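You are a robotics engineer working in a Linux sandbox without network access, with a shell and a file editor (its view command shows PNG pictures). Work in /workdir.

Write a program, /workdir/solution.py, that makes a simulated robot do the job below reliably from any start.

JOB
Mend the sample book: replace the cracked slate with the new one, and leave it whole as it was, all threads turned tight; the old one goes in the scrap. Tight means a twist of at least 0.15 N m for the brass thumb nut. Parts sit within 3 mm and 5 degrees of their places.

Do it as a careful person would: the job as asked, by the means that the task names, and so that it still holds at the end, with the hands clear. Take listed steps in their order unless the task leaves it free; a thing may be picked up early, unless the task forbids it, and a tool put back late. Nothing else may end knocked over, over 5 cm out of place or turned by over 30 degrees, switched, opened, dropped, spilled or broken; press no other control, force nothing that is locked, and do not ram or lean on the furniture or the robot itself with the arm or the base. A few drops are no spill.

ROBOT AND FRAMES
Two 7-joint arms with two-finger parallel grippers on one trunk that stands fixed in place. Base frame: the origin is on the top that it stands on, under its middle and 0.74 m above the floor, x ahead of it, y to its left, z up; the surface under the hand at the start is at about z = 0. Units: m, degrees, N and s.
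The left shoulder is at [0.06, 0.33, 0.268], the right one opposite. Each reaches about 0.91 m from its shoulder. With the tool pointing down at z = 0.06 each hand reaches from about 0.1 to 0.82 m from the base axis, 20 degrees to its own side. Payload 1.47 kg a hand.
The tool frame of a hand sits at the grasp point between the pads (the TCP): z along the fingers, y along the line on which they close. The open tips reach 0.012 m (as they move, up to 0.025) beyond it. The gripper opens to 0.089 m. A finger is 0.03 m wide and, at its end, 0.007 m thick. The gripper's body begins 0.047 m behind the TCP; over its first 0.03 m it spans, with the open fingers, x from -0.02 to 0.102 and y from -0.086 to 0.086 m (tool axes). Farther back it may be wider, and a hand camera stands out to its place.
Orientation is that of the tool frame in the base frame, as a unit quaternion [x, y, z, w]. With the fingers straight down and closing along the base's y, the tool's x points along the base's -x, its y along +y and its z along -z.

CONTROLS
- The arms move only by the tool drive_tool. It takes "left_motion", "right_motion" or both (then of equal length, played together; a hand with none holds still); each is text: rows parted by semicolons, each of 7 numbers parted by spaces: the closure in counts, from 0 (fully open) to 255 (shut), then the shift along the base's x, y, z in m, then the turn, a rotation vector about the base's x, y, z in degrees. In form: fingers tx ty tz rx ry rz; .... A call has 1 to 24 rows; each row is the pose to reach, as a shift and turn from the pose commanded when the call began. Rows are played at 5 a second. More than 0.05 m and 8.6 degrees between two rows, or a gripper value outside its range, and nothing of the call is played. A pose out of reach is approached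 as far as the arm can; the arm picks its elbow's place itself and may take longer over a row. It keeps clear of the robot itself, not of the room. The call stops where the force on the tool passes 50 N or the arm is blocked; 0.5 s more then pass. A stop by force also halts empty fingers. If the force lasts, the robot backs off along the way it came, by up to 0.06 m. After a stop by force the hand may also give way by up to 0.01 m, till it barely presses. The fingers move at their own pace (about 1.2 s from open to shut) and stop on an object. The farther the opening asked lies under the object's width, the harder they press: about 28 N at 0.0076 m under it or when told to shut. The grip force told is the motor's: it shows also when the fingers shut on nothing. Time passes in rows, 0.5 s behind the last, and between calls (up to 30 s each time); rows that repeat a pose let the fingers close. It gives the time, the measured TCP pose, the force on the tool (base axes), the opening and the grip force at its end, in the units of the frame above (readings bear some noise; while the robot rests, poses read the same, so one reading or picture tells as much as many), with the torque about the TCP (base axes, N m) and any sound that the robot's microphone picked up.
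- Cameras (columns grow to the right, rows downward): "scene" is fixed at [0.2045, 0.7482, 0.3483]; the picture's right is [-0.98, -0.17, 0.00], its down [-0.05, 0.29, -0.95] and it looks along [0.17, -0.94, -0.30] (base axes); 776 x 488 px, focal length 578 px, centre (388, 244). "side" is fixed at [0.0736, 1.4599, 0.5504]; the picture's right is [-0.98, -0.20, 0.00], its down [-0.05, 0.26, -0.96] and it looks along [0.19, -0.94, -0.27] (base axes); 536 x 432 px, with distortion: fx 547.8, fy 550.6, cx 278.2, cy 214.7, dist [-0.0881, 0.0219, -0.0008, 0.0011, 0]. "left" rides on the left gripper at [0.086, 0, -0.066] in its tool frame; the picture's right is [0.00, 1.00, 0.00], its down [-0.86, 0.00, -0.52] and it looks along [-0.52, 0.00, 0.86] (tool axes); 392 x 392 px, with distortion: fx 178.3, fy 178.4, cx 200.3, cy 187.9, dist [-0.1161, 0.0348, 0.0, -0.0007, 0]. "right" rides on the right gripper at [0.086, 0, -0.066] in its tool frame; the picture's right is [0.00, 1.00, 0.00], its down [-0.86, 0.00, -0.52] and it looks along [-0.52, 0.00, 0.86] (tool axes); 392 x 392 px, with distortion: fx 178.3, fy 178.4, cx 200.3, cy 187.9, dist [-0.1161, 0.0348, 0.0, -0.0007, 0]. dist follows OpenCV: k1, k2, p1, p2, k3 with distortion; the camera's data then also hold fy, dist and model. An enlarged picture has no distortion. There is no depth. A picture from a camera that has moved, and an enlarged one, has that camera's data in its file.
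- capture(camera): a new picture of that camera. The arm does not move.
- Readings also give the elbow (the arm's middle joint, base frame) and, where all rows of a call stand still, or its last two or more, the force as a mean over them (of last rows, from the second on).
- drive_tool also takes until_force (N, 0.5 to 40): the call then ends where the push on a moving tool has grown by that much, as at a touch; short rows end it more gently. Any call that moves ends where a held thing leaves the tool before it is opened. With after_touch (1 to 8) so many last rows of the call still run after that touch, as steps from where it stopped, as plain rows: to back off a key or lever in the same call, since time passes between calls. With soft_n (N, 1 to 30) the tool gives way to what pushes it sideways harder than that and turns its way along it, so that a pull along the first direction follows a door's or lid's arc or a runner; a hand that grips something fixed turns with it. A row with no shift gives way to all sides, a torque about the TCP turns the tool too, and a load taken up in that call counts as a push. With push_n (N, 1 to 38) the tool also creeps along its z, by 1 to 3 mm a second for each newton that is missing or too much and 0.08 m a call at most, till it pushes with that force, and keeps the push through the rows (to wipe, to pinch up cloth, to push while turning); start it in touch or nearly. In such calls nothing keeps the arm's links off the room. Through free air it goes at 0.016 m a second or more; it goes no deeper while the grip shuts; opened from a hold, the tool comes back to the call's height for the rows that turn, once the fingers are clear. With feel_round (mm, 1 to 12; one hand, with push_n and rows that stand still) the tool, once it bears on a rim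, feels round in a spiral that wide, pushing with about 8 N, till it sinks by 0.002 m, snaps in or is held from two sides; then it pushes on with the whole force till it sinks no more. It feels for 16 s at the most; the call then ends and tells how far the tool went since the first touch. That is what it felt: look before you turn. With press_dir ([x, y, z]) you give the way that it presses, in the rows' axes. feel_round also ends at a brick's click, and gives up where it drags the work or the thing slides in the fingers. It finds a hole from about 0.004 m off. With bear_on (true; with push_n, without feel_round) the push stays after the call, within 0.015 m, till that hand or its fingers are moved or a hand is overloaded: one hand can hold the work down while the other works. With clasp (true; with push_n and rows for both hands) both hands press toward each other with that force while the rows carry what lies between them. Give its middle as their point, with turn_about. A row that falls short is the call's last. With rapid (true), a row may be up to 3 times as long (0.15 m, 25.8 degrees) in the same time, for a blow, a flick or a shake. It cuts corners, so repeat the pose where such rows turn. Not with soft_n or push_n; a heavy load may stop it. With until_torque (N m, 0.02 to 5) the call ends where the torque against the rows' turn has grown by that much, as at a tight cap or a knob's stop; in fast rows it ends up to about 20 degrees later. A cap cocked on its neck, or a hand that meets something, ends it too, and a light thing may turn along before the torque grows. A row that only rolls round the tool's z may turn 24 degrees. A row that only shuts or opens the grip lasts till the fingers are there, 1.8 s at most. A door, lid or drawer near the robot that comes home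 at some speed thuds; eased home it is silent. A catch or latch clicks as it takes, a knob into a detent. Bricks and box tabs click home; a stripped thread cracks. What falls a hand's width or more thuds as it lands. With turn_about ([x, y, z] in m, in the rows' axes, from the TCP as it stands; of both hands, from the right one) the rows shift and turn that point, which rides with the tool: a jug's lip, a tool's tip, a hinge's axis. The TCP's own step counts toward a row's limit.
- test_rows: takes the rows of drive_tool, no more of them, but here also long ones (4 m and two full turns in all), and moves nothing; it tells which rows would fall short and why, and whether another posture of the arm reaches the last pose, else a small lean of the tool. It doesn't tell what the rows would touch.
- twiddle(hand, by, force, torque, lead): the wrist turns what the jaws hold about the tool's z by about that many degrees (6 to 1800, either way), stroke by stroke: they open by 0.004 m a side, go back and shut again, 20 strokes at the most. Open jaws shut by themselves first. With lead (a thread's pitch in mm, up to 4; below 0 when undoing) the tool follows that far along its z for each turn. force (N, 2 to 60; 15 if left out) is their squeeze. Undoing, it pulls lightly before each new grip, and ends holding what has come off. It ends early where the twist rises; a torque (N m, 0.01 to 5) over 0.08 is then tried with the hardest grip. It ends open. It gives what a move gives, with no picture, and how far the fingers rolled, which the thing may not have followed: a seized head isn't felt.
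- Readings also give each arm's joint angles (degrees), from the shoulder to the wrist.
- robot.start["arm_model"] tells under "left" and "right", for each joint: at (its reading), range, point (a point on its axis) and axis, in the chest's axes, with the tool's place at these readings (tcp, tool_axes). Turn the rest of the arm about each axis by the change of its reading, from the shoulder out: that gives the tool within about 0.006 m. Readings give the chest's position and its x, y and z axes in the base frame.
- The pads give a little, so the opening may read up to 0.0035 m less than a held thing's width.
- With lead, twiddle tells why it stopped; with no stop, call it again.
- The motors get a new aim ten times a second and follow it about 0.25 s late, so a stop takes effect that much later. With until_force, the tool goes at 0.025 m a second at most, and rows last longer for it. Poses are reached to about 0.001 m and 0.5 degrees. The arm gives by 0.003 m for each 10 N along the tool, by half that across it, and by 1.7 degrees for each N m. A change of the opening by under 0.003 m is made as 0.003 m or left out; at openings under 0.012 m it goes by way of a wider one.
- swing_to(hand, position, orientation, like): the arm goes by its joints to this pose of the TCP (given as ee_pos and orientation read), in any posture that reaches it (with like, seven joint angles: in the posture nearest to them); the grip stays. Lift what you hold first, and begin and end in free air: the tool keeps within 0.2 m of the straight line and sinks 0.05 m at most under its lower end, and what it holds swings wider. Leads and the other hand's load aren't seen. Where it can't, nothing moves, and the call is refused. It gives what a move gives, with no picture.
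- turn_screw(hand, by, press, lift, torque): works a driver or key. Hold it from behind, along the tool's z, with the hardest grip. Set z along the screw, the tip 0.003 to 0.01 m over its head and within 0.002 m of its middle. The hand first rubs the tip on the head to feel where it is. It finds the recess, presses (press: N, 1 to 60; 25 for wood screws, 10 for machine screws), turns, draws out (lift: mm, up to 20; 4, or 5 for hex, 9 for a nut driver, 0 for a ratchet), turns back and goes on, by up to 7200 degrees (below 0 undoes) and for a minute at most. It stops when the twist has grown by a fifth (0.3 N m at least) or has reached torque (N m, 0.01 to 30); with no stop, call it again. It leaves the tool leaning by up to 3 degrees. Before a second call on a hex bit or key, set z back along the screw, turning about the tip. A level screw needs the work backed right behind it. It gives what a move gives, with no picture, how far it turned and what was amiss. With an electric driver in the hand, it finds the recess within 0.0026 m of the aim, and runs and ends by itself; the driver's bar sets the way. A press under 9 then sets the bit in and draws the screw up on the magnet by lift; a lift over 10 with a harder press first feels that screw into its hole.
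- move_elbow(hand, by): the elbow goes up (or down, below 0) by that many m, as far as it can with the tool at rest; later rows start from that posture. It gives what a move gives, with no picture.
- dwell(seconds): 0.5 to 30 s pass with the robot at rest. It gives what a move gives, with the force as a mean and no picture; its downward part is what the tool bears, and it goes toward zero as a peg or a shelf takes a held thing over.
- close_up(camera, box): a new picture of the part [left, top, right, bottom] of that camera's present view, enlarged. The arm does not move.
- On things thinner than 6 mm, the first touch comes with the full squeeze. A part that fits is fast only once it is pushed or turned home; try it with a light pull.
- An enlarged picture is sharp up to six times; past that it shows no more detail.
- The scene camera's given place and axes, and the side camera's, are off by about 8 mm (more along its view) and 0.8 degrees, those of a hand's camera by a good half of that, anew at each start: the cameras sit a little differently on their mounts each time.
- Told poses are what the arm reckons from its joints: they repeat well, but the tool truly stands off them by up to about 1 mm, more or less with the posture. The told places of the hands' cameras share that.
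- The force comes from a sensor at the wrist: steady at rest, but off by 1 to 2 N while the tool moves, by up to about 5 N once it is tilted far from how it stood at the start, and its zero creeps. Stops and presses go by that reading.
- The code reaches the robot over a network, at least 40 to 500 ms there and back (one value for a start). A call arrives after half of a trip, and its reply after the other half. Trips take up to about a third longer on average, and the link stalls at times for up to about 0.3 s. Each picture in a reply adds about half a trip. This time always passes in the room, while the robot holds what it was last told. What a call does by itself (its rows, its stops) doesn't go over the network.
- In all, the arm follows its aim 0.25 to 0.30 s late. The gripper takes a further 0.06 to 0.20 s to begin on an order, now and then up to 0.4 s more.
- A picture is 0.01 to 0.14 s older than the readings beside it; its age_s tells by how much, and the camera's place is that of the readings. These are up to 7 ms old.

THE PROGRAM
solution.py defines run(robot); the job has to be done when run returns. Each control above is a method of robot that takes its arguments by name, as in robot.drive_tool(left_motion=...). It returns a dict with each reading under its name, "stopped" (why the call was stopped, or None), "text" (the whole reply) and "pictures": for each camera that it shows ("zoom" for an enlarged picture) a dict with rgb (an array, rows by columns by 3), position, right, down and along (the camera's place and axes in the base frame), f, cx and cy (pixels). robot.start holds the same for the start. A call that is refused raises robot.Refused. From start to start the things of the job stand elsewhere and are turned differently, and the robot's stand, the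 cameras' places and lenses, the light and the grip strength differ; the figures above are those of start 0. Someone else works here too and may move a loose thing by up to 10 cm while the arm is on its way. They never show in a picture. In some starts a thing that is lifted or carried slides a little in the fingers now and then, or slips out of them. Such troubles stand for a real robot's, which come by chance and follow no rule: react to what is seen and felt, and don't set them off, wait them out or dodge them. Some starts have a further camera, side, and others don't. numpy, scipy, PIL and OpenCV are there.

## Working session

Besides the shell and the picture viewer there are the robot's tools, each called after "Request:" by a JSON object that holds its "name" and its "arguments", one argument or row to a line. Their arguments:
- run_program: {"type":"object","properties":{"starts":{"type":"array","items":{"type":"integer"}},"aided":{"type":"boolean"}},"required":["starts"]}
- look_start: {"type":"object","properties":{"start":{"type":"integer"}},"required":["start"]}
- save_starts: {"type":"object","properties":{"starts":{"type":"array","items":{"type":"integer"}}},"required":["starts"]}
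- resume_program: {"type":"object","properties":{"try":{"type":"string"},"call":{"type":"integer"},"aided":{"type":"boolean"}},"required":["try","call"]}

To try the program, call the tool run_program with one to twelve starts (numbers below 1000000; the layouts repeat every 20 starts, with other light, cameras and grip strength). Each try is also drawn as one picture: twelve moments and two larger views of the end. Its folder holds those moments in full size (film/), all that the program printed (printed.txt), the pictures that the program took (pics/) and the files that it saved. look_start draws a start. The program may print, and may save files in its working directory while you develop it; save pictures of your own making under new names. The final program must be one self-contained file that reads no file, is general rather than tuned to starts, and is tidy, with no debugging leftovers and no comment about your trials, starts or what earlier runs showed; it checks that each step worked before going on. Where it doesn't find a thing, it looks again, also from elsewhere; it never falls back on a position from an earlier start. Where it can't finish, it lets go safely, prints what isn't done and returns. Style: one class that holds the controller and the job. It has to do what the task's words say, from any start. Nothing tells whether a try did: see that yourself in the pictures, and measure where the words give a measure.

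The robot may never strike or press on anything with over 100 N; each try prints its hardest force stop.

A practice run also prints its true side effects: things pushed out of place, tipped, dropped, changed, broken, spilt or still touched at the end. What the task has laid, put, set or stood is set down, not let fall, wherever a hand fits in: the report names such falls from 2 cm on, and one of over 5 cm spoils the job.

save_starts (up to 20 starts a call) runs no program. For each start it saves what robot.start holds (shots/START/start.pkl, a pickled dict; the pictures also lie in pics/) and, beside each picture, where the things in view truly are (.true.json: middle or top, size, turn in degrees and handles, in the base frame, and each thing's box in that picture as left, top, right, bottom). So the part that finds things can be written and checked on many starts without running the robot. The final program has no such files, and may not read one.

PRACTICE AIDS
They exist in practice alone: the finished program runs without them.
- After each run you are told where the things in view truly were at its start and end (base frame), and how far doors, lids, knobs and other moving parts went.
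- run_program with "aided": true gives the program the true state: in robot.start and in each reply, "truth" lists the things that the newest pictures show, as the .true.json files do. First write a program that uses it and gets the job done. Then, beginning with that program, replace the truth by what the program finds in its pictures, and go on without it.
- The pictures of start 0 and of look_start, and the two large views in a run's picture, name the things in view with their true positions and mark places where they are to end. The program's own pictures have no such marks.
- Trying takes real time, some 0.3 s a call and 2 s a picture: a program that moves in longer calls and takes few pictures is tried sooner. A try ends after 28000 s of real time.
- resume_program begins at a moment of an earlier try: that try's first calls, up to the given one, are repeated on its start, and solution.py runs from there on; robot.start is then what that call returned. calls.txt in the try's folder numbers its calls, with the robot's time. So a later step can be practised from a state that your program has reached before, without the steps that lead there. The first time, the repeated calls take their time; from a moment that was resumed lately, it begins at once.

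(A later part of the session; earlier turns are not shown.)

```bash
cd /workdir && wc -l main.py devtail.py && sed -n 1,420p main.py
```

```text
 1109 main.py
   58 devtail.py
 1167 total
"""Mend the sample book: change its cracked slate for the new one.

The thumb nut is undone, the samples above the cracked slate are laid aside, the cracked slate
goes in the scrap tray, and the book is built up again round the new slate and screwed tight.
Things are found with the hand cameras; the last millimetres are felt with the wrist sensor.
Lengths are in m, angles in degrees, poses are 4 x 4 matrices in the base frame. The pose of a
thing is that of the middle of its top face.
"""
import math
from types import SimpleNamespace

import cv2
import numpy as np
from scipy.optimize import least_squares
from scipy.spatial.transform import Rotation

# The parts. A plate's x axis points from its hole for the post to its hole for the pin.
SIZE = {'plate': (0.17, 0.05, 0.01), 'nut': (0.0294, 0.0294, 0.014), 'tray': (0.23, 0.115, 0.026)}
BACK_SIZE = (0.2, 0.08)
LABEL_SIZE, LABEL_CENTRE = (0.07, 0.024), (0.008, 0.0, 0.0007)
POST_X, POST_TOP = -0.06, 0.078
PIN_X, PIN_TOP = 0.06, 0.0648
COVER_TOP = 0.066
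TRAY_FLOOR = 0.004
THREAD_PITCH, THREAD_LENGTH = 0.00125, 0.008
TIGHT_TORQUE = 0.25

# Colours as ln(red / green), ln(blue / green) and ln(green), less those of the table.
BLUE = np.array([-0.37, 0.63, -0.55])
SLATE = np.array([-0.105, 0.24, -0.55])
RED = np.array([1.0, 0.12, -0.9])
BRASS = np.array([0.13, -0.55, -0.15])
PAPER = np.array([-0.05, 0.16, 0.15])

# The arms.
FINGERS_DOWN = np.diag([1.0, -1.0, -1.0, 1.0])
FULL_OPENING = 0.0888
GRIP_HEIGHT = {'plate': 0.0145, 'nut': 0.0135}
OPENING = {'plate': 0.066, 'nut': 0.044}
TRAVEL_HEIGHT, SWING_HEIGHT, REST_HEIGHT = 0.14, 0.38, 0.52
REST_AZIMUTH = {'left': 10.0, 'right': -60.0}
REACH = {False: (0.222, 0.68), True: (0.13, 0.36)}
WRIST_RANGE = {False: 135.0, True: 100.0}
SIDE_STIFFNESS = 6700.0
STROKE = 150.0

# The map of the table: its cell, and the x and y of its cells.
CELL = 0.005
MAP_X, MAP_Y = np.arange(0.0, 0.75, CELL), np.arange(-0.85, 0.5, CELL)


class BookMender:
    """The controller of the two arms and the steps of the job."""

    def __init__(self, robot):
        self.robot = robot
        self.reading = robot.start
        hands = ('left', 'right')
        chest = np.array(robot.start['chest position'])
        self.shoulder = {h: (chest + robot.start['arm_model'][h]['point'][0])[:2] for h in hands}
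        self.aim = {h: self.tool(h) for h in hands}
        self.closure = {h: 0 for h in hands}
        self.lens = {h: robot.start['pictures'][h] for h in hands}
        self.bracket = {h: np.linalg.inv(self.tool(h)) @ self.told_pose(self.lens[h]) for h in hands}
        self.mount_error = {h: np.eye(4) for h in hands}
        self.table_colour = {}
        self.hand, self.flipped, self.book_hand = 'right', False, 'right'
        self.held, self.in_hand = None, None
        self.free = np.zeros((len(MAP_X), len(MAP_Y)), bool)
        self.tall = ~self.free
        self.cover = self.thing('cover', 'plate', BLUE)
        self.new_slate = self.thing('new slate', 'plate', SLATE)
        self.tray = self.thing('scrap tray', 'tray', RED)
        self.nut = self.thing('thumb nut', 'nut', BRASS)
        self.things = [self.cover, self.new_slate, self.tray, self.nut]
        self.stack = [self.cover]
        self.to_do = ['the nut is not undone', 'the cracked slate is not in the scrap',
                      'the new slate is not in the book', 'the book is not closed',
                      'the nut is not tight']

    # ------------------------------------------------------------------ geometry

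    @staticmethod
    def thing(name, shape, colour, pose=None):
        return SimpleNamespace(name=name, shape=shape, colour=colour, pose=pose)

    @staticmethod
    def frame(position, yaw=0.0):
        pose = np.eye(4)
        pose[:3, :3] = Rotation.from_euler('z', yaw, degrees=True).as_matrix()
        pose[:3, 3] = position
        return pose

    @staticmethod
    def nudge(change):
        """The pose made of a shift and a rotation vector in radians."""
        pose = np.eye(4)
        pose[:3, :3] = Rotation.from_rotvec(change[3:6]).as_matrix()
        pose[:3, 3] = change[:3]
        return pose

    @staticmethod
    def shifted(pose, x=0.0, y=0.0, z=0.0):
        moved = pose.copy()
        moved[:3, 3] += (x, y, z)
        return moved

    @staticmethod
    def carry(pose, points):
        return np.asarray(points, float) @ pose[:3, :3].T + pose[:3, 3]

    @staticmethod
    def wrap(angle):
        return (angle + 180.0) % 360.0 - 180.0

    @staticmethod
    def yaw(pose):
        return math.degrees(math.atan2(pose[1, 0], pose[0, 0]))

    @staticmethod
    def tilt(pose):
        return math.degrees(math.acos(min(1.0, abs(pose[2, 2]))))

    @staticmethod
    def turn(start, end):
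        return Rotation.from_matrix(end[:3, :3] @ start[:3, :3].T).as_rotvec(degrees=True)

    @staticmethod
    def gap(one, other):
        return float(np.linalg.norm(one[:3, 3] - other[:3, 3]))

    @staticmethod
    def corners(length, width, z=0.0):
        return np.array([(x * length / 2, y * width / 2, z) for x, y in ((1, 1), (-1, 1), (-1, -1), (1, -1))])

    def at_height(self, pose, z):
        return self.shifted(pose, z=z - pose[2, 3])

    def level(self, pose, z=None):
        return self.frame((pose[0, 3], pose[1, 3], pose[2, 3] if z is None else z), self.yaw(pose))

    def upright(self, xy, z, yaw):
        """The tool pose with the fingers straight down and the camera's side toward yaw."""
        return self.frame((xy[0], xy[1], z), yaw) @ FINGERS_DOWN

    def polar(self, xy, hand=None):
        """Distance and azimuth of a point from a shoulder."""
        x, y = np.moveaxis(np.asarray(xy) - self.shoulder[hand or self.hand], -1, 0)
        return np.hypot(x, y), np.degrees(np.arctan2(y, x))

    def from_polar(self, distance, azimuth):
        azimuth = math.radians(azimuth)
        return self.shoulder[self.hand] + distance * np.array([math.cos(azimuth), math.sin(azimuth)])

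    def wrist_turn(self, tool, hand=None):
        """How far the camera's side of the tool is turned from pointing away from the shoulder."""
        return self.wrap(self.yaw(tool) - self.polar(tool[:2, 3], hand)[1])

    def reaches(self, xy, hand=None, flipped=False):
        near, far = REACH[flipped]
        return near <= self.polar(xy, hand)[0] <= far

    # ------------------------------------------------------------------ motion

    def call(self, control, **arguments):
        reply = getattr(self.robot, control)(**arguments)
        if 'right_ee_pos' in reply:
            self.reading = reply
        return reply

    def tool(self, hand=None):
        hand = hand or self.hand
        pose = self.frame(self.reading[hand + '_ee_pos'])
        pose[:3, :3] = Rotation.from_quat(self.reading[hand + '_orientation']).as_matrix()
        return pose

    def force(self):
        return np.array(self.reading.get(self.hand + '_mean force', self.reading[self.hand + '_wrist_force']))

    def twist(self):
        return self.reading[self.hand + '_moment'][2]

    def width(self):
        return self.reading[self.hand + '_grip_width']

    def play(self, poses, **guard):
        """Drive the tool through the poses, one to a row. True if a guard ended the motion."""
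        for first in range(0, len(poses), 21):
            chunk, start = poses[first:first + 21], self.aim[self.hand]
            rows = ['%d %.5f %.5f %.5f %.3f %.3f %.3f'
                    % (self.closure[self.hand], *(pose[:3, 3] - start[:3, 3]), *self.turn(start, pose))
                    for pose in chunk]
            reply = self.call('drive_tool', **{self.hand + '_motion': ';'.join(rows)}, **guard)
            short = any('out of reach' in key for key in reply)
            self.aim[self.hand] = self.tool() if reply['stopped'] or short else chunk[-1]
            self.check_hold()
            if short and self.gap(self.tool(), chunk[-1]) > 0.002:
                raise RuntimeError('the arm fell short of its aim')
            if reply['stopped']:
                if not guard:
                    raise RuntimeError('the arm was stopped: ' + reply['stopped'])
                return True
        return False

    def holds(self, thing):
        return abs(self.width() - SIZE[thing.shape][1]) < 0.006

    def check_hold(self):
        if self.held is not None and not self.holds(self.held):
            lost, self.held = self.held, None
            lost.pose = self.level(self.tool() @ self.in_hand, SIZE[lost.shape][2])
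            raise RuntimeError('the %s left the fingers' % lost.name)

    def move(self, goal, step=0.02, turn_step=6.0, rest=0, **guard):
        """Move the tool in a straight line and stay there for some rows."""
        start = self.aim[self.hand]
        shift, turn = goal[:3, 3] - start[:3, 3], self.turn(start, goal)
        count = max(1, math.ceil(np.linalg.norm(shift) / step), math.ceil(np.linalg.norm(turn) / turn_step))
        poses = []
        for share in np.arange(1, count + 1) / count:
            pose = self.shifted(start, *(share * shift))
            pose[:3, :3] = Rotation.from_rotvec(share * turn, degrees=True).as_matrix() @ start[:3, :3]
            poses.append(pose)
        return self.play(poses + [goal] * rest, **guard)

    def set_opening(self, opening):
        self.closure[self.hand] = int(round(255 * (1 - opening / FULL_OPENING)))
        self.play([self.aim[self.hand]])

    def rise(self, height=TRAVEL_HEIGHT):
        if self.aim[self.hand][2, 3] < height - 0.002:
            self.move(self.at_height(self.aim[self.hand], height), step=0.03)

    def route(self, start, end):
        """A way over the table, with one bend at most, clear of the shoulder and of tall things."""
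        bends = np.stack(np.meshgrid(MAP_X[::6], MAP_Y[::6]), -1).reshape(-1, 2)
        bends = np.vstack([(start + end) / 2, bends])
        share = np.linspace(0, 1, 16)[:, None, None]
        headroom, cost = self.clearance(self.tall), 0.0
        for fixed in (start, end):
            points = fixed + share * (bends - fixed)
            too_near = np.maximum(0, REACH[self.flipped][0] - self.polar(points)[0])
            crowded = np.maximum(0, 0.13 - self.on_map(headroom, points))
            cost = cost + np.linalg.norm(bends - fixed, axis=1) * (1 + 400 * too_near + 30 * crowded).mean(0)
        return np.array([start, bends[np.argmin(cost)], end])

    def travel(self, goal):
        """Rise clear of the work and go over the table to a pose that is clear of it too."""
        self.rise(min(TRAVEL_HEIGHT, goal[2, 3]))
        start = self.aim[self.hand]
        if self.gap(start, goal) < 0.0015 and np.linalg.norm(self.turn(start, goal)) < 1.0:
            return
        ends = (start, goal)
        way = self.route(start[:2, 3], goal[:2, 3])
        lengths = np.cumsum([0.0, *np.linalg.norm(np.diff(way, axis=0), axis=1) + 1e-9])
        wrists = [self.wrist_turn(pose) for pose in ends]
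        leans = [Rotation.from_matrix((self.upright((0, 0), 0, self.yaw(pose)).T @ pose)[:3, :3]).as_rotvec()
                 for pose in ends]

        def between(share):
            xy = np.array([np.interp(share * lengths[-1], lengths, way[:, axis]) for axis in (0, 1)])
            z, wrist, lean = ((1 - share) * a + share * b for a, b in ((start[2, 3], goal[2, 3]), wrists, leans))
            return self.upright(xy, z, self.polar(xy)[1] + wrist) @ self.nudge(np.r_[0, 0, 0, lean])

        for count in range(2, 200, 2):
            time = np.linspace(0, 1, count + 1)
            poses = [between(share) for share in (time + time ** 2 * (3 - 2 * time)) / 2]
            if all(self.gap(a, b) < 0.04 and np.linalg.norm(self.turn(a, b)) < 8.0
                   for a, b in zip(poses, poses[1:])):
                break
        self.play(poses[1:] + [goal])

    def swing(self, goal, flipped=False):
        """Go by the joints to a high pose, with the elbow up and the wrist plain or flipped."""
        self.rise(SWING_HEIGHT)
        azimuth, wrist = self.polar(goal[:2, 3])[1], self.wrist_turn(goal)
        if flipped:
            side = -math.copysign(1, wrist)
            like = [azimuth + 30 * side, -20, -20 * side, 110, 165 * side, -88, -side * (160 - abs(wrist))]
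        else:
            like = [azimuth, -35, 0, 110, 0, 100, -wrist]
        if self.hand == 'left':
            like = [-angle if joint % 2 == 0 else angle for joint, angle in enumerate(like)]
        self.call('swing_to', hand=self.hand, position=[float(x) for x in goal[:3, 3]],
                  orientation=[float(x) for x in Rotation.from_matrix(goal[:3, :3]).as_quat()],
                  like=[float(angle) for angle in like])
        self.aim[self.hand], self.flipped = self.tool(), flipped
        if self.reading['stopped']:
            raise RuntimeError('the swing was stopped: ' + self.reading['stopped'])

    def rest_arm(self):
        """Draw the arm in, high over its own base and out of the other's way."""
        azimuth = REST_AZIMUTH[self.hand]
        self.swing(self.upright(self.from_polar(0.2, azimuth), REST_HEIGHT, azimuth))

    def take_posture(self, hand, flipped, toward):
        """Make ready the arm and the wrist posture that are to work at the tool pose toward."""
        same_side = self.wrist_turn(self.aim[hand], hand) * self.wrist_turn(toward, hand) > 0
        if hand == self.hand and flipped == self.flipped and (same_side or not flipped):
            return
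        if hand != self.hand:
            self.rest_arm()
            self.hand = hand
        azimuth = self.polar(toward[:2, 3])[1]
        self.swing(self.upright(self.from_polar(0.26, azimuth), SWING_HEIGHT, self.yaw(toward)), flipped)

    # ------------------------------------------------------------------ pictures

    @staticmethod
    def told_pose(picture):
        pose = np.eye(4)
        axes = np.column_stack([picture['right'], picture['down'], picture['along']])
        pose[:3, :3], pose[:3, 3] = Rotation.from_matrix(axes).as_matrix(), picture['position']
        return pose

    def camera(self, view):
        return view.told @ self.mount_error[view.hand]

    def project(self, view, points, camera=None):
        """The pixels that show the points."""
        camera = self.camera(view) if camera is None else camera
        x, y, z = np.moveaxis((points - camera[:3, 3]) @ camera[:3, :3], -1, 0)
        x, y = x / np.maximum(z, 0.002), y / np.maximum(z, 0.002)
        lens = view.lens
        if lens.get('dist') is not None:
            k1, k2, p1, p2, k3 = lens['dist']
            r2 = np.minimum(x * x + y * y, 4.0)
            gain = 1 + r2 * (k1 + r2 * (k2 + r2 * k3))
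            x, y = (x * gain + 2 * p1 * x * y + p2 * (r2 + 2 * x * x),
                    y * gain + 2 * p2 * x * y + p1 * (r2 + 2 * y * y))
        return np.stack([lens['f'] * x + lens['cx'], lens.get('fy', lens['f']) * y + lens['cy']], -1) - 0.5

    @staticmethod
    def sample(image, pixels):
        """The image at a two-dimensional array of pixels; zero outside it."""
        pixels = np.clip(pixels, -9, 9999).astype(np.float32)
        return cv2.remap(image, pixels[..., 0], pixels[..., 1], cv2.INTER_LINEAR)

    def look(self, pose=None, shape=None, margin=0.02):
        """A picture from the working hand; with a pose and a shape, enlarged round that thing."""
        if pose is None:
            return self.read_picture(self.call('capture', camera=self.hand)['pictures'][self.hand])
        wide = SimpleNamespace(hand=self.hand, lens=self.lens[self.hand], told=self.tool() @ self.bracket[self.hand])
        length, width, _ = SIZE[shape]
        pixels = self.project(wide, self.carry(pose, self.corners(length + 2 * margin, width + 2 * margin)))
        limit = np.array(wide.lens['rgb'].shape[1::-1])
        pixels = np.clip(pixels, 0, limit)
        side = np.clip(np.ptp(pixels, axis=0).max(), limit.min() / 6, limit.min())
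        corner = np.clip((pixels.min(0) + pixels.max(0) - side) / 2, 0, limit - side)
        box = [int(edge) for edge in (*corner, *(corner + side))]
        return self.read_picture(self.call('close_up', camera=self.hand, box=box)['pictures']['zoom'])

    def read_picture(self, picture):
        """A view: the picture, its colours against the table's, and the pixels that the hand leaves free."""
        rgb = np.asarray(picture['rgb'], np.float32)
        view = SimpleNamespace(hand=self.hand, lens=picture, told=self.told_pose(picture), rgb=rgb)
        red, green, blue = cv2.split(np.log(cv2.GaussianBlur(rgb, (0, 0), 0.7) + 4))
        colours = np.dstack([red - green, blue - green, green])
        view.clear = self.uncovered(view, self.finger_hulls())
        if self.hand not in self.table_colour:
            pixels = self.project(view, self.map_points()[30:100, 70:210])
            seen = self.sample(colours, pixels)[self.sample(view.clear, pixels) > 0.99]
            self.table_colour[self.hand] = np.median(seen, axis=0)
        table = self.table_colour[self.hand]
        bare = (np.linalg.norm(colours[..., :2] - table[:2], axis=2) < 0.06) & (colours[..., 2] > table[2] - 0.8)
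        view.colours = colours - np.float32([*table[:2], np.median(colours[bare, 2]) if bare.mean() > 0.05 else table[2]])
        return view

    def finger_hulls(self):
        """Convex bodies that hold the fingers and the gripper's front, in the base frame."""
        inner = self.width() / 2
        tip = 0.026 - 3.6 * (self.width() - 0.03) ** 2
        hulls = [[(x, y, z) for x in (-0.04, 0.036) for y in (-0.07, 0.07) for z in (-0.047, -0.05)]]
        for side in (-1, 1):
            pad = [(inner, tip), (inner + 0.008, tip), (inner, tip - 0.045), (inner + 0.016, tip - 0.045)]
            link = [(inner, tip - 0.045), (inner + 0.022, tip - 0.045), (inner * 0.6, -0.05), (inner + 0.03, -0.05)]
            hulls += [[(x, side * y, z) for x in (-0.015, 0.015) for y, z in part] for part in (pad, link)]
        return [self.carry(self.tool(), hull) for hull in hulls]

    def uncovered(self, view, hulls):
        mask = np.ones(view.rgb.shape[:2], np.float32)
        for hull in hulls:
            pixels = np.clip(self.project(view, hull), -3000, 3000).astype(np.int32)
            cv2.fillConvexPoly(mask, cv2.convexHull(pixels), 0.0)
        return mask

    def clear_for(self, view, thing):
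        """The pixels in which neither the hand nor what it holds hides the thing."""
        if self.held is None or self.held is thing:
            return view.clear
        length, width, depth = SIZE[self.held.shape]
        box = np.vstack([self.corners(length + 0.008, width + 0.004, z) for z in (0.001, -depth)])
        return view.clear * self.uncovered(view, [self.carry(self.tool() @ self.in_hand, box)])

    @staticmethod
    def likeness(colours, colour, spread):
        """From 0 to 1, how nearly the pixels are of this colour, in light or in shade."""
        hue = np.linalg.norm(colours[..., :2] - colour[:2], axis=-1) / spread
        shade = (colours[..., 2] - colour[2]) / (0.3 + 2 * spread)
        return (1 / (1 + hue ** 4 + shade ** 4)).astype(np.float32)

    def bare_table(self, view):
        return self.likeness(view.colours, np.array([0.0, 0.0, -0.15]), 0.1)

    # ------------------------------------------------------------------ finding things in a picture

    def stencils(self, shape, yaw, cell):
        """Weights, on a grid of this cell, for a thing's own colour and for the paper of its label."""
        length, width, _ = SIZE[shape]
        half = math.ceil((math.hypot(length, width) / 2 + 0.014) / cell)
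        x, y = np.mgrid[-half:half + 1, -half:half + 1] * cell
        cos, sin = math.cos(math.radians(yaw)), math.sin(math.radians(yaw))
        x, y = cos * x + sin * y, cos * y - sin * x
        outside = np.hypot(x, y) - length / 2 if shape == 'nut' else np.maximum(abs(x) - length / 2, abs(y) - width / 2)
        label = (abs(x - LABEL_CENTRE[0]) < LABEL_SIZE[0] / 2) & (abs(y) < LABEL_SIZE[1] / 2) & (shape == 'plate')
        body, ring = (outside < 0) & ~label, (outside > 0.002) & (outside < 0.012)
        own = body / body.sum() - ring / ring.sum()
        if shape != 'plate':
            return [np.float32(own)]
        return [np.float32(0.6 * own), np.float32(0.4 * (label / label.sum() - body / body.sum()))]
```

```bash
cd /workdir && sed -n 420,800p main.py
```

```text
        return [np.float32(0.6 * own), np.float32(0.4 * (label / label.sum() - body / body.sum()))]

    def candidates(self, view, thing, centre, span, height, count=1):
        """The likeliest poses of a thing that lies level at this height within span of centre."""
        cell = 0.0015 if thing.shape == 'nut' else 0.002 if span < 0.1 else 0.003
        half = math.ceil((span + SIZE[thing.shape][0] / 2) / cell)
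        grid = np.moveaxis(np.mgrid[-half:half + 1, -half:half + 1], 0, -1) * cell + centre
        pixels = self.project(view, np.dstack([grid, np.full(grid.shape[:2], height)]))
        paper = self.likeness(view.colours, PAPER, 0.09) * (view.colours[..., 2] > -0.3)
        if thing.colour is None:
            own = 1 - np.maximum(paper, self.bare_table(view))
        else:
            own = self.likeness(view.colours, thing.colour, 0.3 if thing.shape == 'nut' else
                                0.06 + 0.25 * np.linalg.norm(thing.colour[:2]))
        clear = self.clear_for(view, thing)
        layers = [self.sample(np.float32((layer - 0.5) * clear), pixels) for layer in (own, paper)]
        best, best_yaw = np.full(grid.shape[:2], -1.0), np.zeros(grid.shape[:2])
        for yaw in range(0, {'plate': 360, 'tray': 180, 'nut': 1}[thing.shape], 4):
            score = sum(cv2.filter2D(layer, -1, stencil, borderType=cv2.BORDER_CONSTANT)
                        for layer, stencil in zip(layers, self.stencils(thing.shape, yaw, cell)))
            best_yaw[score > best], best = yaw, np.maximum(best, score)
        best[np.linalg.norm(grid - centre, axis=2) > span] = -1
        poses = []
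        while len(poses) < count and best.max() > 0.3:
            peak = np.unravel_index(np.argmax(best), best.shape)
            poses.append(self.frame((*grid[peak], height), best_yaw[peak]))
            best[np.linalg.norm(grid - grid[peak], axis=2) < 0.05] = -1
        return poses

    @staticmethod
    def rectangle(length, width, spacing, spare):
        """Points along a rectangle's sides, but for its corners; their outward normals; their sides' numbers."""
        points, normals, sides = [], [], []
        for side, (x, y) in enumerate(((1, 0), (-1, 0), (0, 1), (0, -1))):
            run = width if x else length
            for along in np.linspace(spare - run / 2, run / 2 - spare, round(run / spacing)):
                points.append((x * length / 2 + along * y, y * width / 2 + along * x, 0.0))
                normals.append((x, y, 0.0))
                sides.append(side)
        return np.array(points), np.array(normals), np.array(sides)

    def edges(self, view, shape, pose):
        """A shape's edges in this view: points, the ways from their plain side across them, and their numbers.

        A plate and the nut are traced from the top face out to the outline (edges 0 to 3), a plate also
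        in to its label (4 to 7). The tray is traced from the table in to its silhouette.
        """
        length, width, depth = SIZE[shape]
        if shape == 'nut':
            angles = np.radians(np.arange(-45, 315, 5))
            outward = np.column_stack([np.cos(angles), np.sin(angles), np.zeros(len(angles))])
            return outward * length / 2, outward, np.arange(len(angles)) * 4 // len(angles)
        rim, outward, sides = self.rectangle(length, width, 0.003, 0.004 if shape == 'plate' else 0.014)
        sight = (np.linalg.inv(pose) @ self.camera(view))[:3, 3] - rim
        wall_shows = np.sum(sight * outward, axis=1) > 0.02 * sight[:, 2]
        if shape == 'tray':
            rim[wall_shows, 2] = -depth
            return rim, -outward, sides
        label, from_label, label_sides = self.rectangle(*LABEL_SIZE, 0.002, 0.003)
        return (np.vstack([rim[~wall_shows], label + LABEL_CENTRE]), np.vstack([outward[~wall_shows], -from_label]),
                np.r_[sides[~wall_shows], label_sides + 4])

    def trace(self, view, thing, pose, reach):
        """Where each edge of the thing truly lies in the view, sought within reach of where the pose puts it."""
        points, ways, edges = self.edges(view, thing.shape, pose)
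        tangents, steps = np.cross(ways, (0, 0, 1.0)), np.linspace(-reach, reach, 41)
        lines = points[:, None] + steps[:, None] * ways[:, None]
        strands = [self.project(view, self.carry(pose, lines + side * tangents[:, None]))
                   for side in (0.0, -0.0007, 0.0007)]
        visible = self.sample(self.clear_for(view, thing), strands[0])[:, 4:21].min(1) > 0.99
        colours, rgb = (sum(self.sample(image, strand) for strand in strands) / 3 for image in (view.colours, view.rgb))
        weights = (1, 1, {'plate': 1.0, 'nut': 0.6, 'tray': 0.25}[thing.shape])
        departed = np.linalg.norm((colours - colours[:, :4].mean(1, keepdims=True)) * weights, axis=2) > 0.18
        first = np.argmax(departed, axis=1)[:, None]
        slope = np.linalg.norm(np.gradient(cv2.GaussianBlur(rgb, (7, 1), 1.5), axis=1), axis=2)
        per_step = np.linalg.norm(strands[0][:, 21] - strands[0][:, 20], axis=1)[:, None]
        index = np.arange(len(steps))
        slope *= abs(index - first) <= 2 + 2.5 / per_step
        slope = np.maximum(slope - 0.5 * slope.max(1, keepdims=True), 0) + 1e-9
        offsets = (slope * steps).sum(1) / slope.sum(1)
        seen = self.project(view, self.carry(pose, points + offsets[:, None] * ways))
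        along = strands[2][:, 20] - strands[1][:, 20]
        across = np.column_stack([-along[:, 1], along[:, 0]]) / (np.linalg.norm(along, axis=1)[:, None] + 1e-9)
        across *= np.sign(np.sum(across * (strands[0][:, 21] - strands[0][:, 20]), axis=1))[:, None]
        found = visible & departed.any(1)
        return SimpleNamespace(points=points[found], edges=edges[found], seen=seen[found], across=across[found],
                               visible=np.bincount(edges[visible], minlength=8))

    def misfit(self, view, marks, pose, bleed, camera=None):
        """Pixels from the traced edges to the pose's, where outline and label may each bleed a little."""
        pixels = self.project(view, self.carry(pose, marks.points), camera)
        return np.sum((pixels - marks.seen) * marks.across, axis=1) + bleed[marks.edges // 4]

    @staticmethod
    def solve(misfits, start, slack, scale):
        """The values, each within about its slack of zero, that make most misfits small against scale."""
        def residuals(values):
            return np.r_[scale * np.arcsinh(misfits(values) / scale), values / slack]

        return least_squares(residuals, start, x_scale='jac', max_nfev=30).x

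    def fit(self, view, thing, guess, height_slack=0.004, tilt_slack=1.5):
        """The pose near guess that lays the thing's edges on the view's; None if they do not match."""
        plate = thing.shape == 'plate'
        tilt_slack = math.radians(tilt_slack if plate else 0.01)
        slack = np.array([1, 1, height_slack, tilt_slack, tilt_slack, 1e-4 if thing.shape == 'nut' else 1, 0.3, 0.3])
        change = np.zeros(8)
        for reach in (0.005 if thing.shape == 'nut' else 0.008, 0.005, 0.003, 0.002):
            marks = self.trace(view, thing, guess @ self.nudge(change), reach)
            if len(marks.points) < 16:
                return None
            change = self.solve(lambda trial: self.misfit(view, marks, guess @ self.nudge(trial), trial[6:]),
                                change, slack, 100 * reach)
        pose = guess @ self.nudge(change)
        good = abs(self.misfit(view, marks, pose, change[6:])) < (1.0 if plate else 2.0)
        matched = np.bincount(marks.edges[good], minlength=8)
        confirmed = (matched >= 4) & (matched >= 0.4 * marks.visible)
        if matched.sum() < 0.6 * marks.visible.sum() or np.sum(~confirmed & (marks.visible >= 8)) > 1:
            return None
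        if plate:
            return pose if confirmed[[0, 1, 4, 5]].sum() >= 2 and confirmed[[2, 3, 6, 7]].sum() >= 3 else None
        return pose if confirmed.sum() >= 3 or (thing is self.held and confirmed.sum() >= 2) else None

    def colour_of(self, view, thing, pose):
        """A plate's colour, taken beside its label."""
        points = [[(x, y, 0) for x in np.linspace(-0.075, 0.045, 25)] for y in (-0.018, 0.018)]
        pixels = self.project(view, self.carry(pose, points))
        clear = self.sample(self.clear_for(view, thing), pixels) > 0.99
        return np.median(self.sample(view.colours, pixels)[clear], axis=0) if clear.any() else np.zeros(3)

    def measure(self, view, thing, guess, span=0.03, **slack):
        """The thing's pose in the view, at or near guess; None if it is not there."""
        pose = self.fit(view, thing, guess, **slack)
        if pose is None:
            for candidate in self.candidates(view, thing, guess[:2, 3], span, guess[2, 3]):
                pose = self.fit(view, thing, candidate, **slack)
        if pose is not None and thing.shape == 'plate':
            colour = self.colour_of(view, thing, pose)
            if thing.colour is None:
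                thing.colour = colour
            if np.linalg.norm((colour - thing.colour)[:2]) > 0.16:
                return None
        return pose

    # ------------------------------------------------------------------ the map of the table

    @staticmethod
    def map_points():
        return np.stack(np.meshgrid(MAP_X, MAP_Y, [0.0], indexing='ij'), -1)[:, :, 0]

    @staticmethod
    def on_map(layer, xy):
        index = np.rint((xy - (MAP_X[0], MAP_Y[0])) / CELL).astype(int)
        return layer[np.clip(index[..., 0], 0, len(MAP_X) - 1), np.clip(index[..., 1], 0, len(MAP_Y) - 1)]

    @staticmethod
    def clearance(blocked):
        return cv2.distanceTransform(np.uint8(~blocked), cv2.DIST_L2, 5) * CELL

    def footprint(self, thing, margin=0.0):
        length, width = BACK_SIZE if thing in self.stack else SIZE[thing.shape][:2]
        local = self.carry(np.linalg.inv(self.level(thing.pose)), self.map_points())
        return (abs(local[..., 0]) < length / 2 + margin) & (abs(local[..., 1]) < width / 2 + margin)

    def taken(self, but, margin=0.0):
        """The cells under the things of the job, other than one."""
        return np.any([self.footprint(thing, margin) for thing in self.things
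                       if thing.pose is not None and thing is not but], axis=0)

    def free_spot(self, thing):
        """A tool pose at which to lay the held thing down: roomy, near the book, handy for taking it again."""
        room = self.clearance(~self.free | self.taken(thing))
        headroom = self.clearance(self.tall | self.footprint(self.stack[-1]))
        length, width, _ = SIZE[thing.shape]
        needs = [(x, y) for x in np.linspace(-length / 2, length / 2, 5) for y in (-width / 2, width / 2)]
        needs += [(x, side * (width / 2 + 0.018)) for x in (-0.015, 0.015) for side in (-1, 1)]
        body = [(x, y) for x in (-0.035, 0.035, 0.105) for y in (-0.08, 0.0, 0.08)]
        spots = self.map_points()[::2, ::2, :2].reshape(-1, 2)
        for hand, flipped in ((self.hand, self.flipped), (self.book_hand, False)):
            distance = self.polar(spots, hand)[0]
            spots = spots[(distance > REACH[flipped][0] + 0.03) & (distance < REACH[flipped][1] - 0.03)]
        now, book = self.aim[self.hand], self.stack[-1].pose
        best_cost, best = 0.0, None
        for yaw in range(0, 360, 10):
            axes = self.frame((0, 0, 0), yaw)[:2, :2]
            space = np.minimum(self.on_map(room, spots[:, None] + np.array(needs) @ axes.T).min(1),
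                               self.on_map(headroom, spots[:, None] + np.array(body) @ axes.T).min(1) + 0.015)
            wrist = self.wrap(yaw - self.polar(spots)[1])
            usable = (space > 0.015) & (abs(wrist) < WRIST_RANGE[self.flipped] - 25)
            if self.flipped:
                usable &= wrist * math.copysign(1, self.wrist_turn(now)) > 15
            if thing.shape == 'plate':
                plate_yaw = yaw + self.yaw(FINGERS_DOWN @ self.in_hand)
                usable &= np.any([abs(self.wrap(plate_yaw + way - self.polar(spots, self.book_hand)[1])) < 115
                                  for way in self.ways(book, self.book_hand)], axis=0)
            cost = (np.linalg.norm(spots - now[:2, 3], axis=1) - 12 * np.minimum(space, 0.05)
                    + 0.0005 * abs(self.wrap(yaw - self.yaw(now))))
            cost[~usable] = np.inf
            if usable.any() and (best is None or cost.min() < best_cost):
                best_cost, best = cost.min(), self.upright(spots[np.argmin(cost)], TRAVEL_HEIGHT, yaw)
        if best is None:
            raise RuntimeError('there is no room to lay the %s down' % thing.name)
        return best

    # ------------------------------------------------------------------ looking for things

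    def lookouts(self):
        """High tool poses from which the camera sees the whole of the table's front."""
        lean = self.nudge(np.radians([0, 0, 0, 0, 10, 0]))
        rows = (-0.17, 0.1, -0.45) if self.hand == 'right' else (0.1, -0.1)
        return [self.upright((0.36, y), 0.44, 0.0) @ lean for y in rows]

    def spot(self, view, thing, heights):
        """The thing's pose if this wide view shows it, confirmed on an enlarged picture."""
        others = [other.pose for other in self.things if other is not thing and other.pose is not None
                  and other.colour is thing.colour]
        for height in heights:
            for candidate in self.candidates(view, thing, np.array([0.33, -0.17]), 0.52, height, count=3):
                if any(np.linalg.norm((candidate - other)[:2, 3]) < 0.03 for other in others):
                    continue
                pose = self.measure(self.look(candidate, thing.shape, 0.03), thing, candidate)
                if pose is not None and abs(pose[2, 3] - height) < 0.03:
                    return self.level(pose, height) if self.tilt(pose) < 6 else pose
        return None

    def survey(self):
        """Find the book, the new slate and the tray, and map the bare table."""
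        wanted = [(self.cover, COVER_TOP), (self.new_slate, SIZE['plate'][2]), (self.tray, SIZE['tray'][2])]
        lookouts = self.lookouts()
        lookouts += [pose @ self.frame((-0.04, 0, 0.06), turn) for pose, turn in zip(lookouts, (40, -40, 40))]
        self.swing(lookouts[0])
        for number, lookout in enumerate(lookouts):
            self.travel(lookout)
            view = self.look()
            self.free |= self.sample(self.bare_table(view) * view.clear, self.project(view, self.map_points())) > 0.5
            for thing, height in wanted:
                if thing.pose is None:
                    thing.pose = self.spot(view, thing, [height])
            if number >= 2 and all(thing.pose is not None for thing, _ in wanted):
                break
        for thing, _ in wanted:
            if thing.pose is None:
                raise RuntimeError('the %s is nowhere to be seen' % thing.name)
        self.free = cv2.morphologyEx(np.uint8(self.free), cv2.MORPH_CLOSE, np.ones((3, 3), np.uint8)) > 0
        self.free |= self.taken(None, 0.025)
        self.tall = ~self.free & ~self.footprint(self.cover, 0.07)

    def search(self, thing):
        """Look from high up for a thing that is not where it was."""
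        if self.flipped:
            self.swing(self.lookouts()[0])
        resting = SIZE[thing.shape][2]
        if thing in self.stack or thing.shape == 'tray':
            heights = [thing.pose[2, 3]]
        else:
            heights = [resting, self.stack[-1].pose[2, 3] + resting]
        for lookout in sorted(self.lookouts(), key=lambda pose: self.gap(pose, thing.pose)):
            self.travel(lookout)
            pose = self.spot(self.look(), thing, heights)
            if pose is not None:
                thing.pose = pose
                return
        raise RuntimeError('the %s is nowhere to be seen' % thing.name)

    def calibrate(self):
        """Work out how the hand's camera truly sits, from pictures of the cover taken all round."""
        cover, sightings = self.cover, []
        distance, azimuth = self.polar(cover.pose[:2, 3])
        distance = np.clip(distance, REACH[False][0] + 0.01, REACH[False][1] - 0.04)
        for wrist, aside in ((-75, 0.04), (-25, -0.05), (25, 0.05), (75, -0.04)):
            heading = azimuth + math.degrees(aside / distance)
            self.travel(self.upright(self.from_polar(distance, heading), 0.18, heading + wrist))
            view = self.look(cover.pose, 'plate', 0.03)
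            pose = self.measure(view, cover, cover.pose)
            if pose is None:
                self.search(cover)
                raise RuntimeError('the book was not where it had been')
            sightings.append((view, self.trace(view, cover, pose, 0.002)))

        def unpack(values):
            return self.nudge(values[:6]), cover.pose @ self.nudge([*values[6:8], 0, 0, 0, values[8]])

        def misfits(values):
            error, pose = unpack(values)
            return [self.misfit(view, marks, pose, values[9:], view.told @ error) for view, marks in sightings]

        values, slack = np.zeros(11), np.repeat([0.02, 1.0, 0.3], [6, 3, 2])
        for scale in (5.0, 0.3):
            values = self.solve(lambda trial: np.concatenate(misfits(trial)), values, slack, scale)
        if max(np.median(abs(misfit)) for misfit in misfits(values)) > 0.7:
            raise RuntimeError('the pictures of the cover do not agree')
        self.mount_error[self.hand], cover.pose = unpack(values)

    def grip_pose(self, pose, shape, way):
        """The tool pose that holds a thing by its middle; way is the camera's side, from the thing's x."""
        return pose @ self.frame((0, 0, GRIP_HEIGHT[shape]), way) @ FINGERS_DOWN

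    def ways(self, pose, hand, flipped=False):
        """The ways round that a hand can take a plate at this pose, the easier first."""
        turns = {way: abs(self.wrist_turn(self.grip_pose(pose, 'plate', way), hand)) for way in (0, 180)}
        return [way for way in sorted(turns, key=turns.get) if turns[way] <= WRIST_RANGE[flipped]]

    def approach(self, thing):
        """The hand, the wrist posture and the way round with which to take a thing."""
        xy = thing.pose[:2, 3]
        for hand, flipped in ((self.book_hand, False), ('right', False), ('right', True)):
            if self.reaches(xy, hand, flipped):
                break
        else:
            raise RuntimeError('the %s is out of reach' % thing.name)
        if thing.shape == 'nut':
            return hand, flipped, self.polar(xy, hand)[1] + 45 * flipped - self.yaw(thing.pose)
        ways = self.ways(thing.pose, hand, flipped)
        fitting = [way for way in self.ways(self.stack[-1].pose, self.book_hand) if way in ways]
        return hand, flipped, (fitting + ways)[0]

    def locate(self, thing):
        """Hover over a thing and measure its pose; look round for it if it has gone."""
        for _ in range(5):
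            hand, flipped, way = self.approach(thing)
            hover = self.at_height(self.grip_pose(self.level(thing.pose), thing.shape, way), TRAVEL_HEIGHT)
            self.take_posture(hand, flipped, hover)
            self.travel(hover)
            pose = self.measure(self.look(thing.pose, thing.shape), thing, thing.pose)
            if pose is None:
                pose = self.measure(self.look(), thing, thing.pose, span=0.13)
            if pose is None:
                self.search(thing)
                continue
            moved, thing.pose = self.gap(pose, thing.pose), self.level(pose) if self.tilt(pose) < 3 else pose
            if moved < 0.02 and self.approach(thing)[:2] == (hand, flipped):
                return
        raise RuntimeError('the %s cannot be made out' % thing.name)

    def locate_past_load(self, thing, way, aside):
        """Measure a thing's pose from beside it, looking past what the hand holds."""
        for _ in range(4):
            over = self.at_height(self.grip_pose(self.level(thing.pose), 'plate', way), TRAVEL_HEIGHT)
            headroom = self.clearance(self.tall)

            def ease(pose):
                distance, (near, far) = self.polar(pose[:2, 3])[0], REACH[False]
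                return min(distance - near, far - distance, self.on_map(headroom, pose[:2, 3]) - 0.1)

            self.travel(max((over @ self.frame((-0.025, side * aside, 0)) for side in (-1, 1)), key=ease))
            pose = self.measure(self.look(thing.pose, thing.shape), thing, thing.pose, height_slack=0.0005,
                                tilt_slack=0.2)
            if pose is None:
                self.search(thing)
                continue
            moved, thing.pose = self.gap(pose, thing.pose), self.level(pose, thing.pose[2, 3])
            if moved < 0.02:
                return
        raise RuntimeError('the %s cannot be made out' % thing.name)

    def inspect_load(self):
        """Measure how the held thing sits in the fingers. False if it cannot be made out."""
        guess = self.tool() @ self.in_hand
        view = self.look(guess, self.held.shape, 0.012)
        pose = self.fit(view, self.held, guess, height_slack=0.003)
        if pose is not None:
            self.in_hand = np.linalg.inv(self.tool()) @ pose
        return pose is not None

    # ------------------------------------------------------------------ handling

    def lower_open_hand(self, grip, thing):
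        """Bring the open fingers down either side of a thing."""
        self.set_opening(OPENING[thing.shape])
        self.move(self.shifted(grip, z=0.03))
        if self.move(grip, step=0.005, until_force=5.0) and self.gap(self.tool(), grip) > 0.003:
            raise RuntimeError('the fingers met something on the way to the %s' % thing.name)

    def close_on(self, thing):
        self.set_opening(0.0)
        if not self.holds(thing):
            raise RuntimeError('the fingers missed the %s' % thing.name)

    def take_up(self, thing):
        """Count a thing as held, and no longer as part of the book."""
        self.held, self.in_hand = thing, np.linalg.inv(self.tool()) @ thing.pose
```

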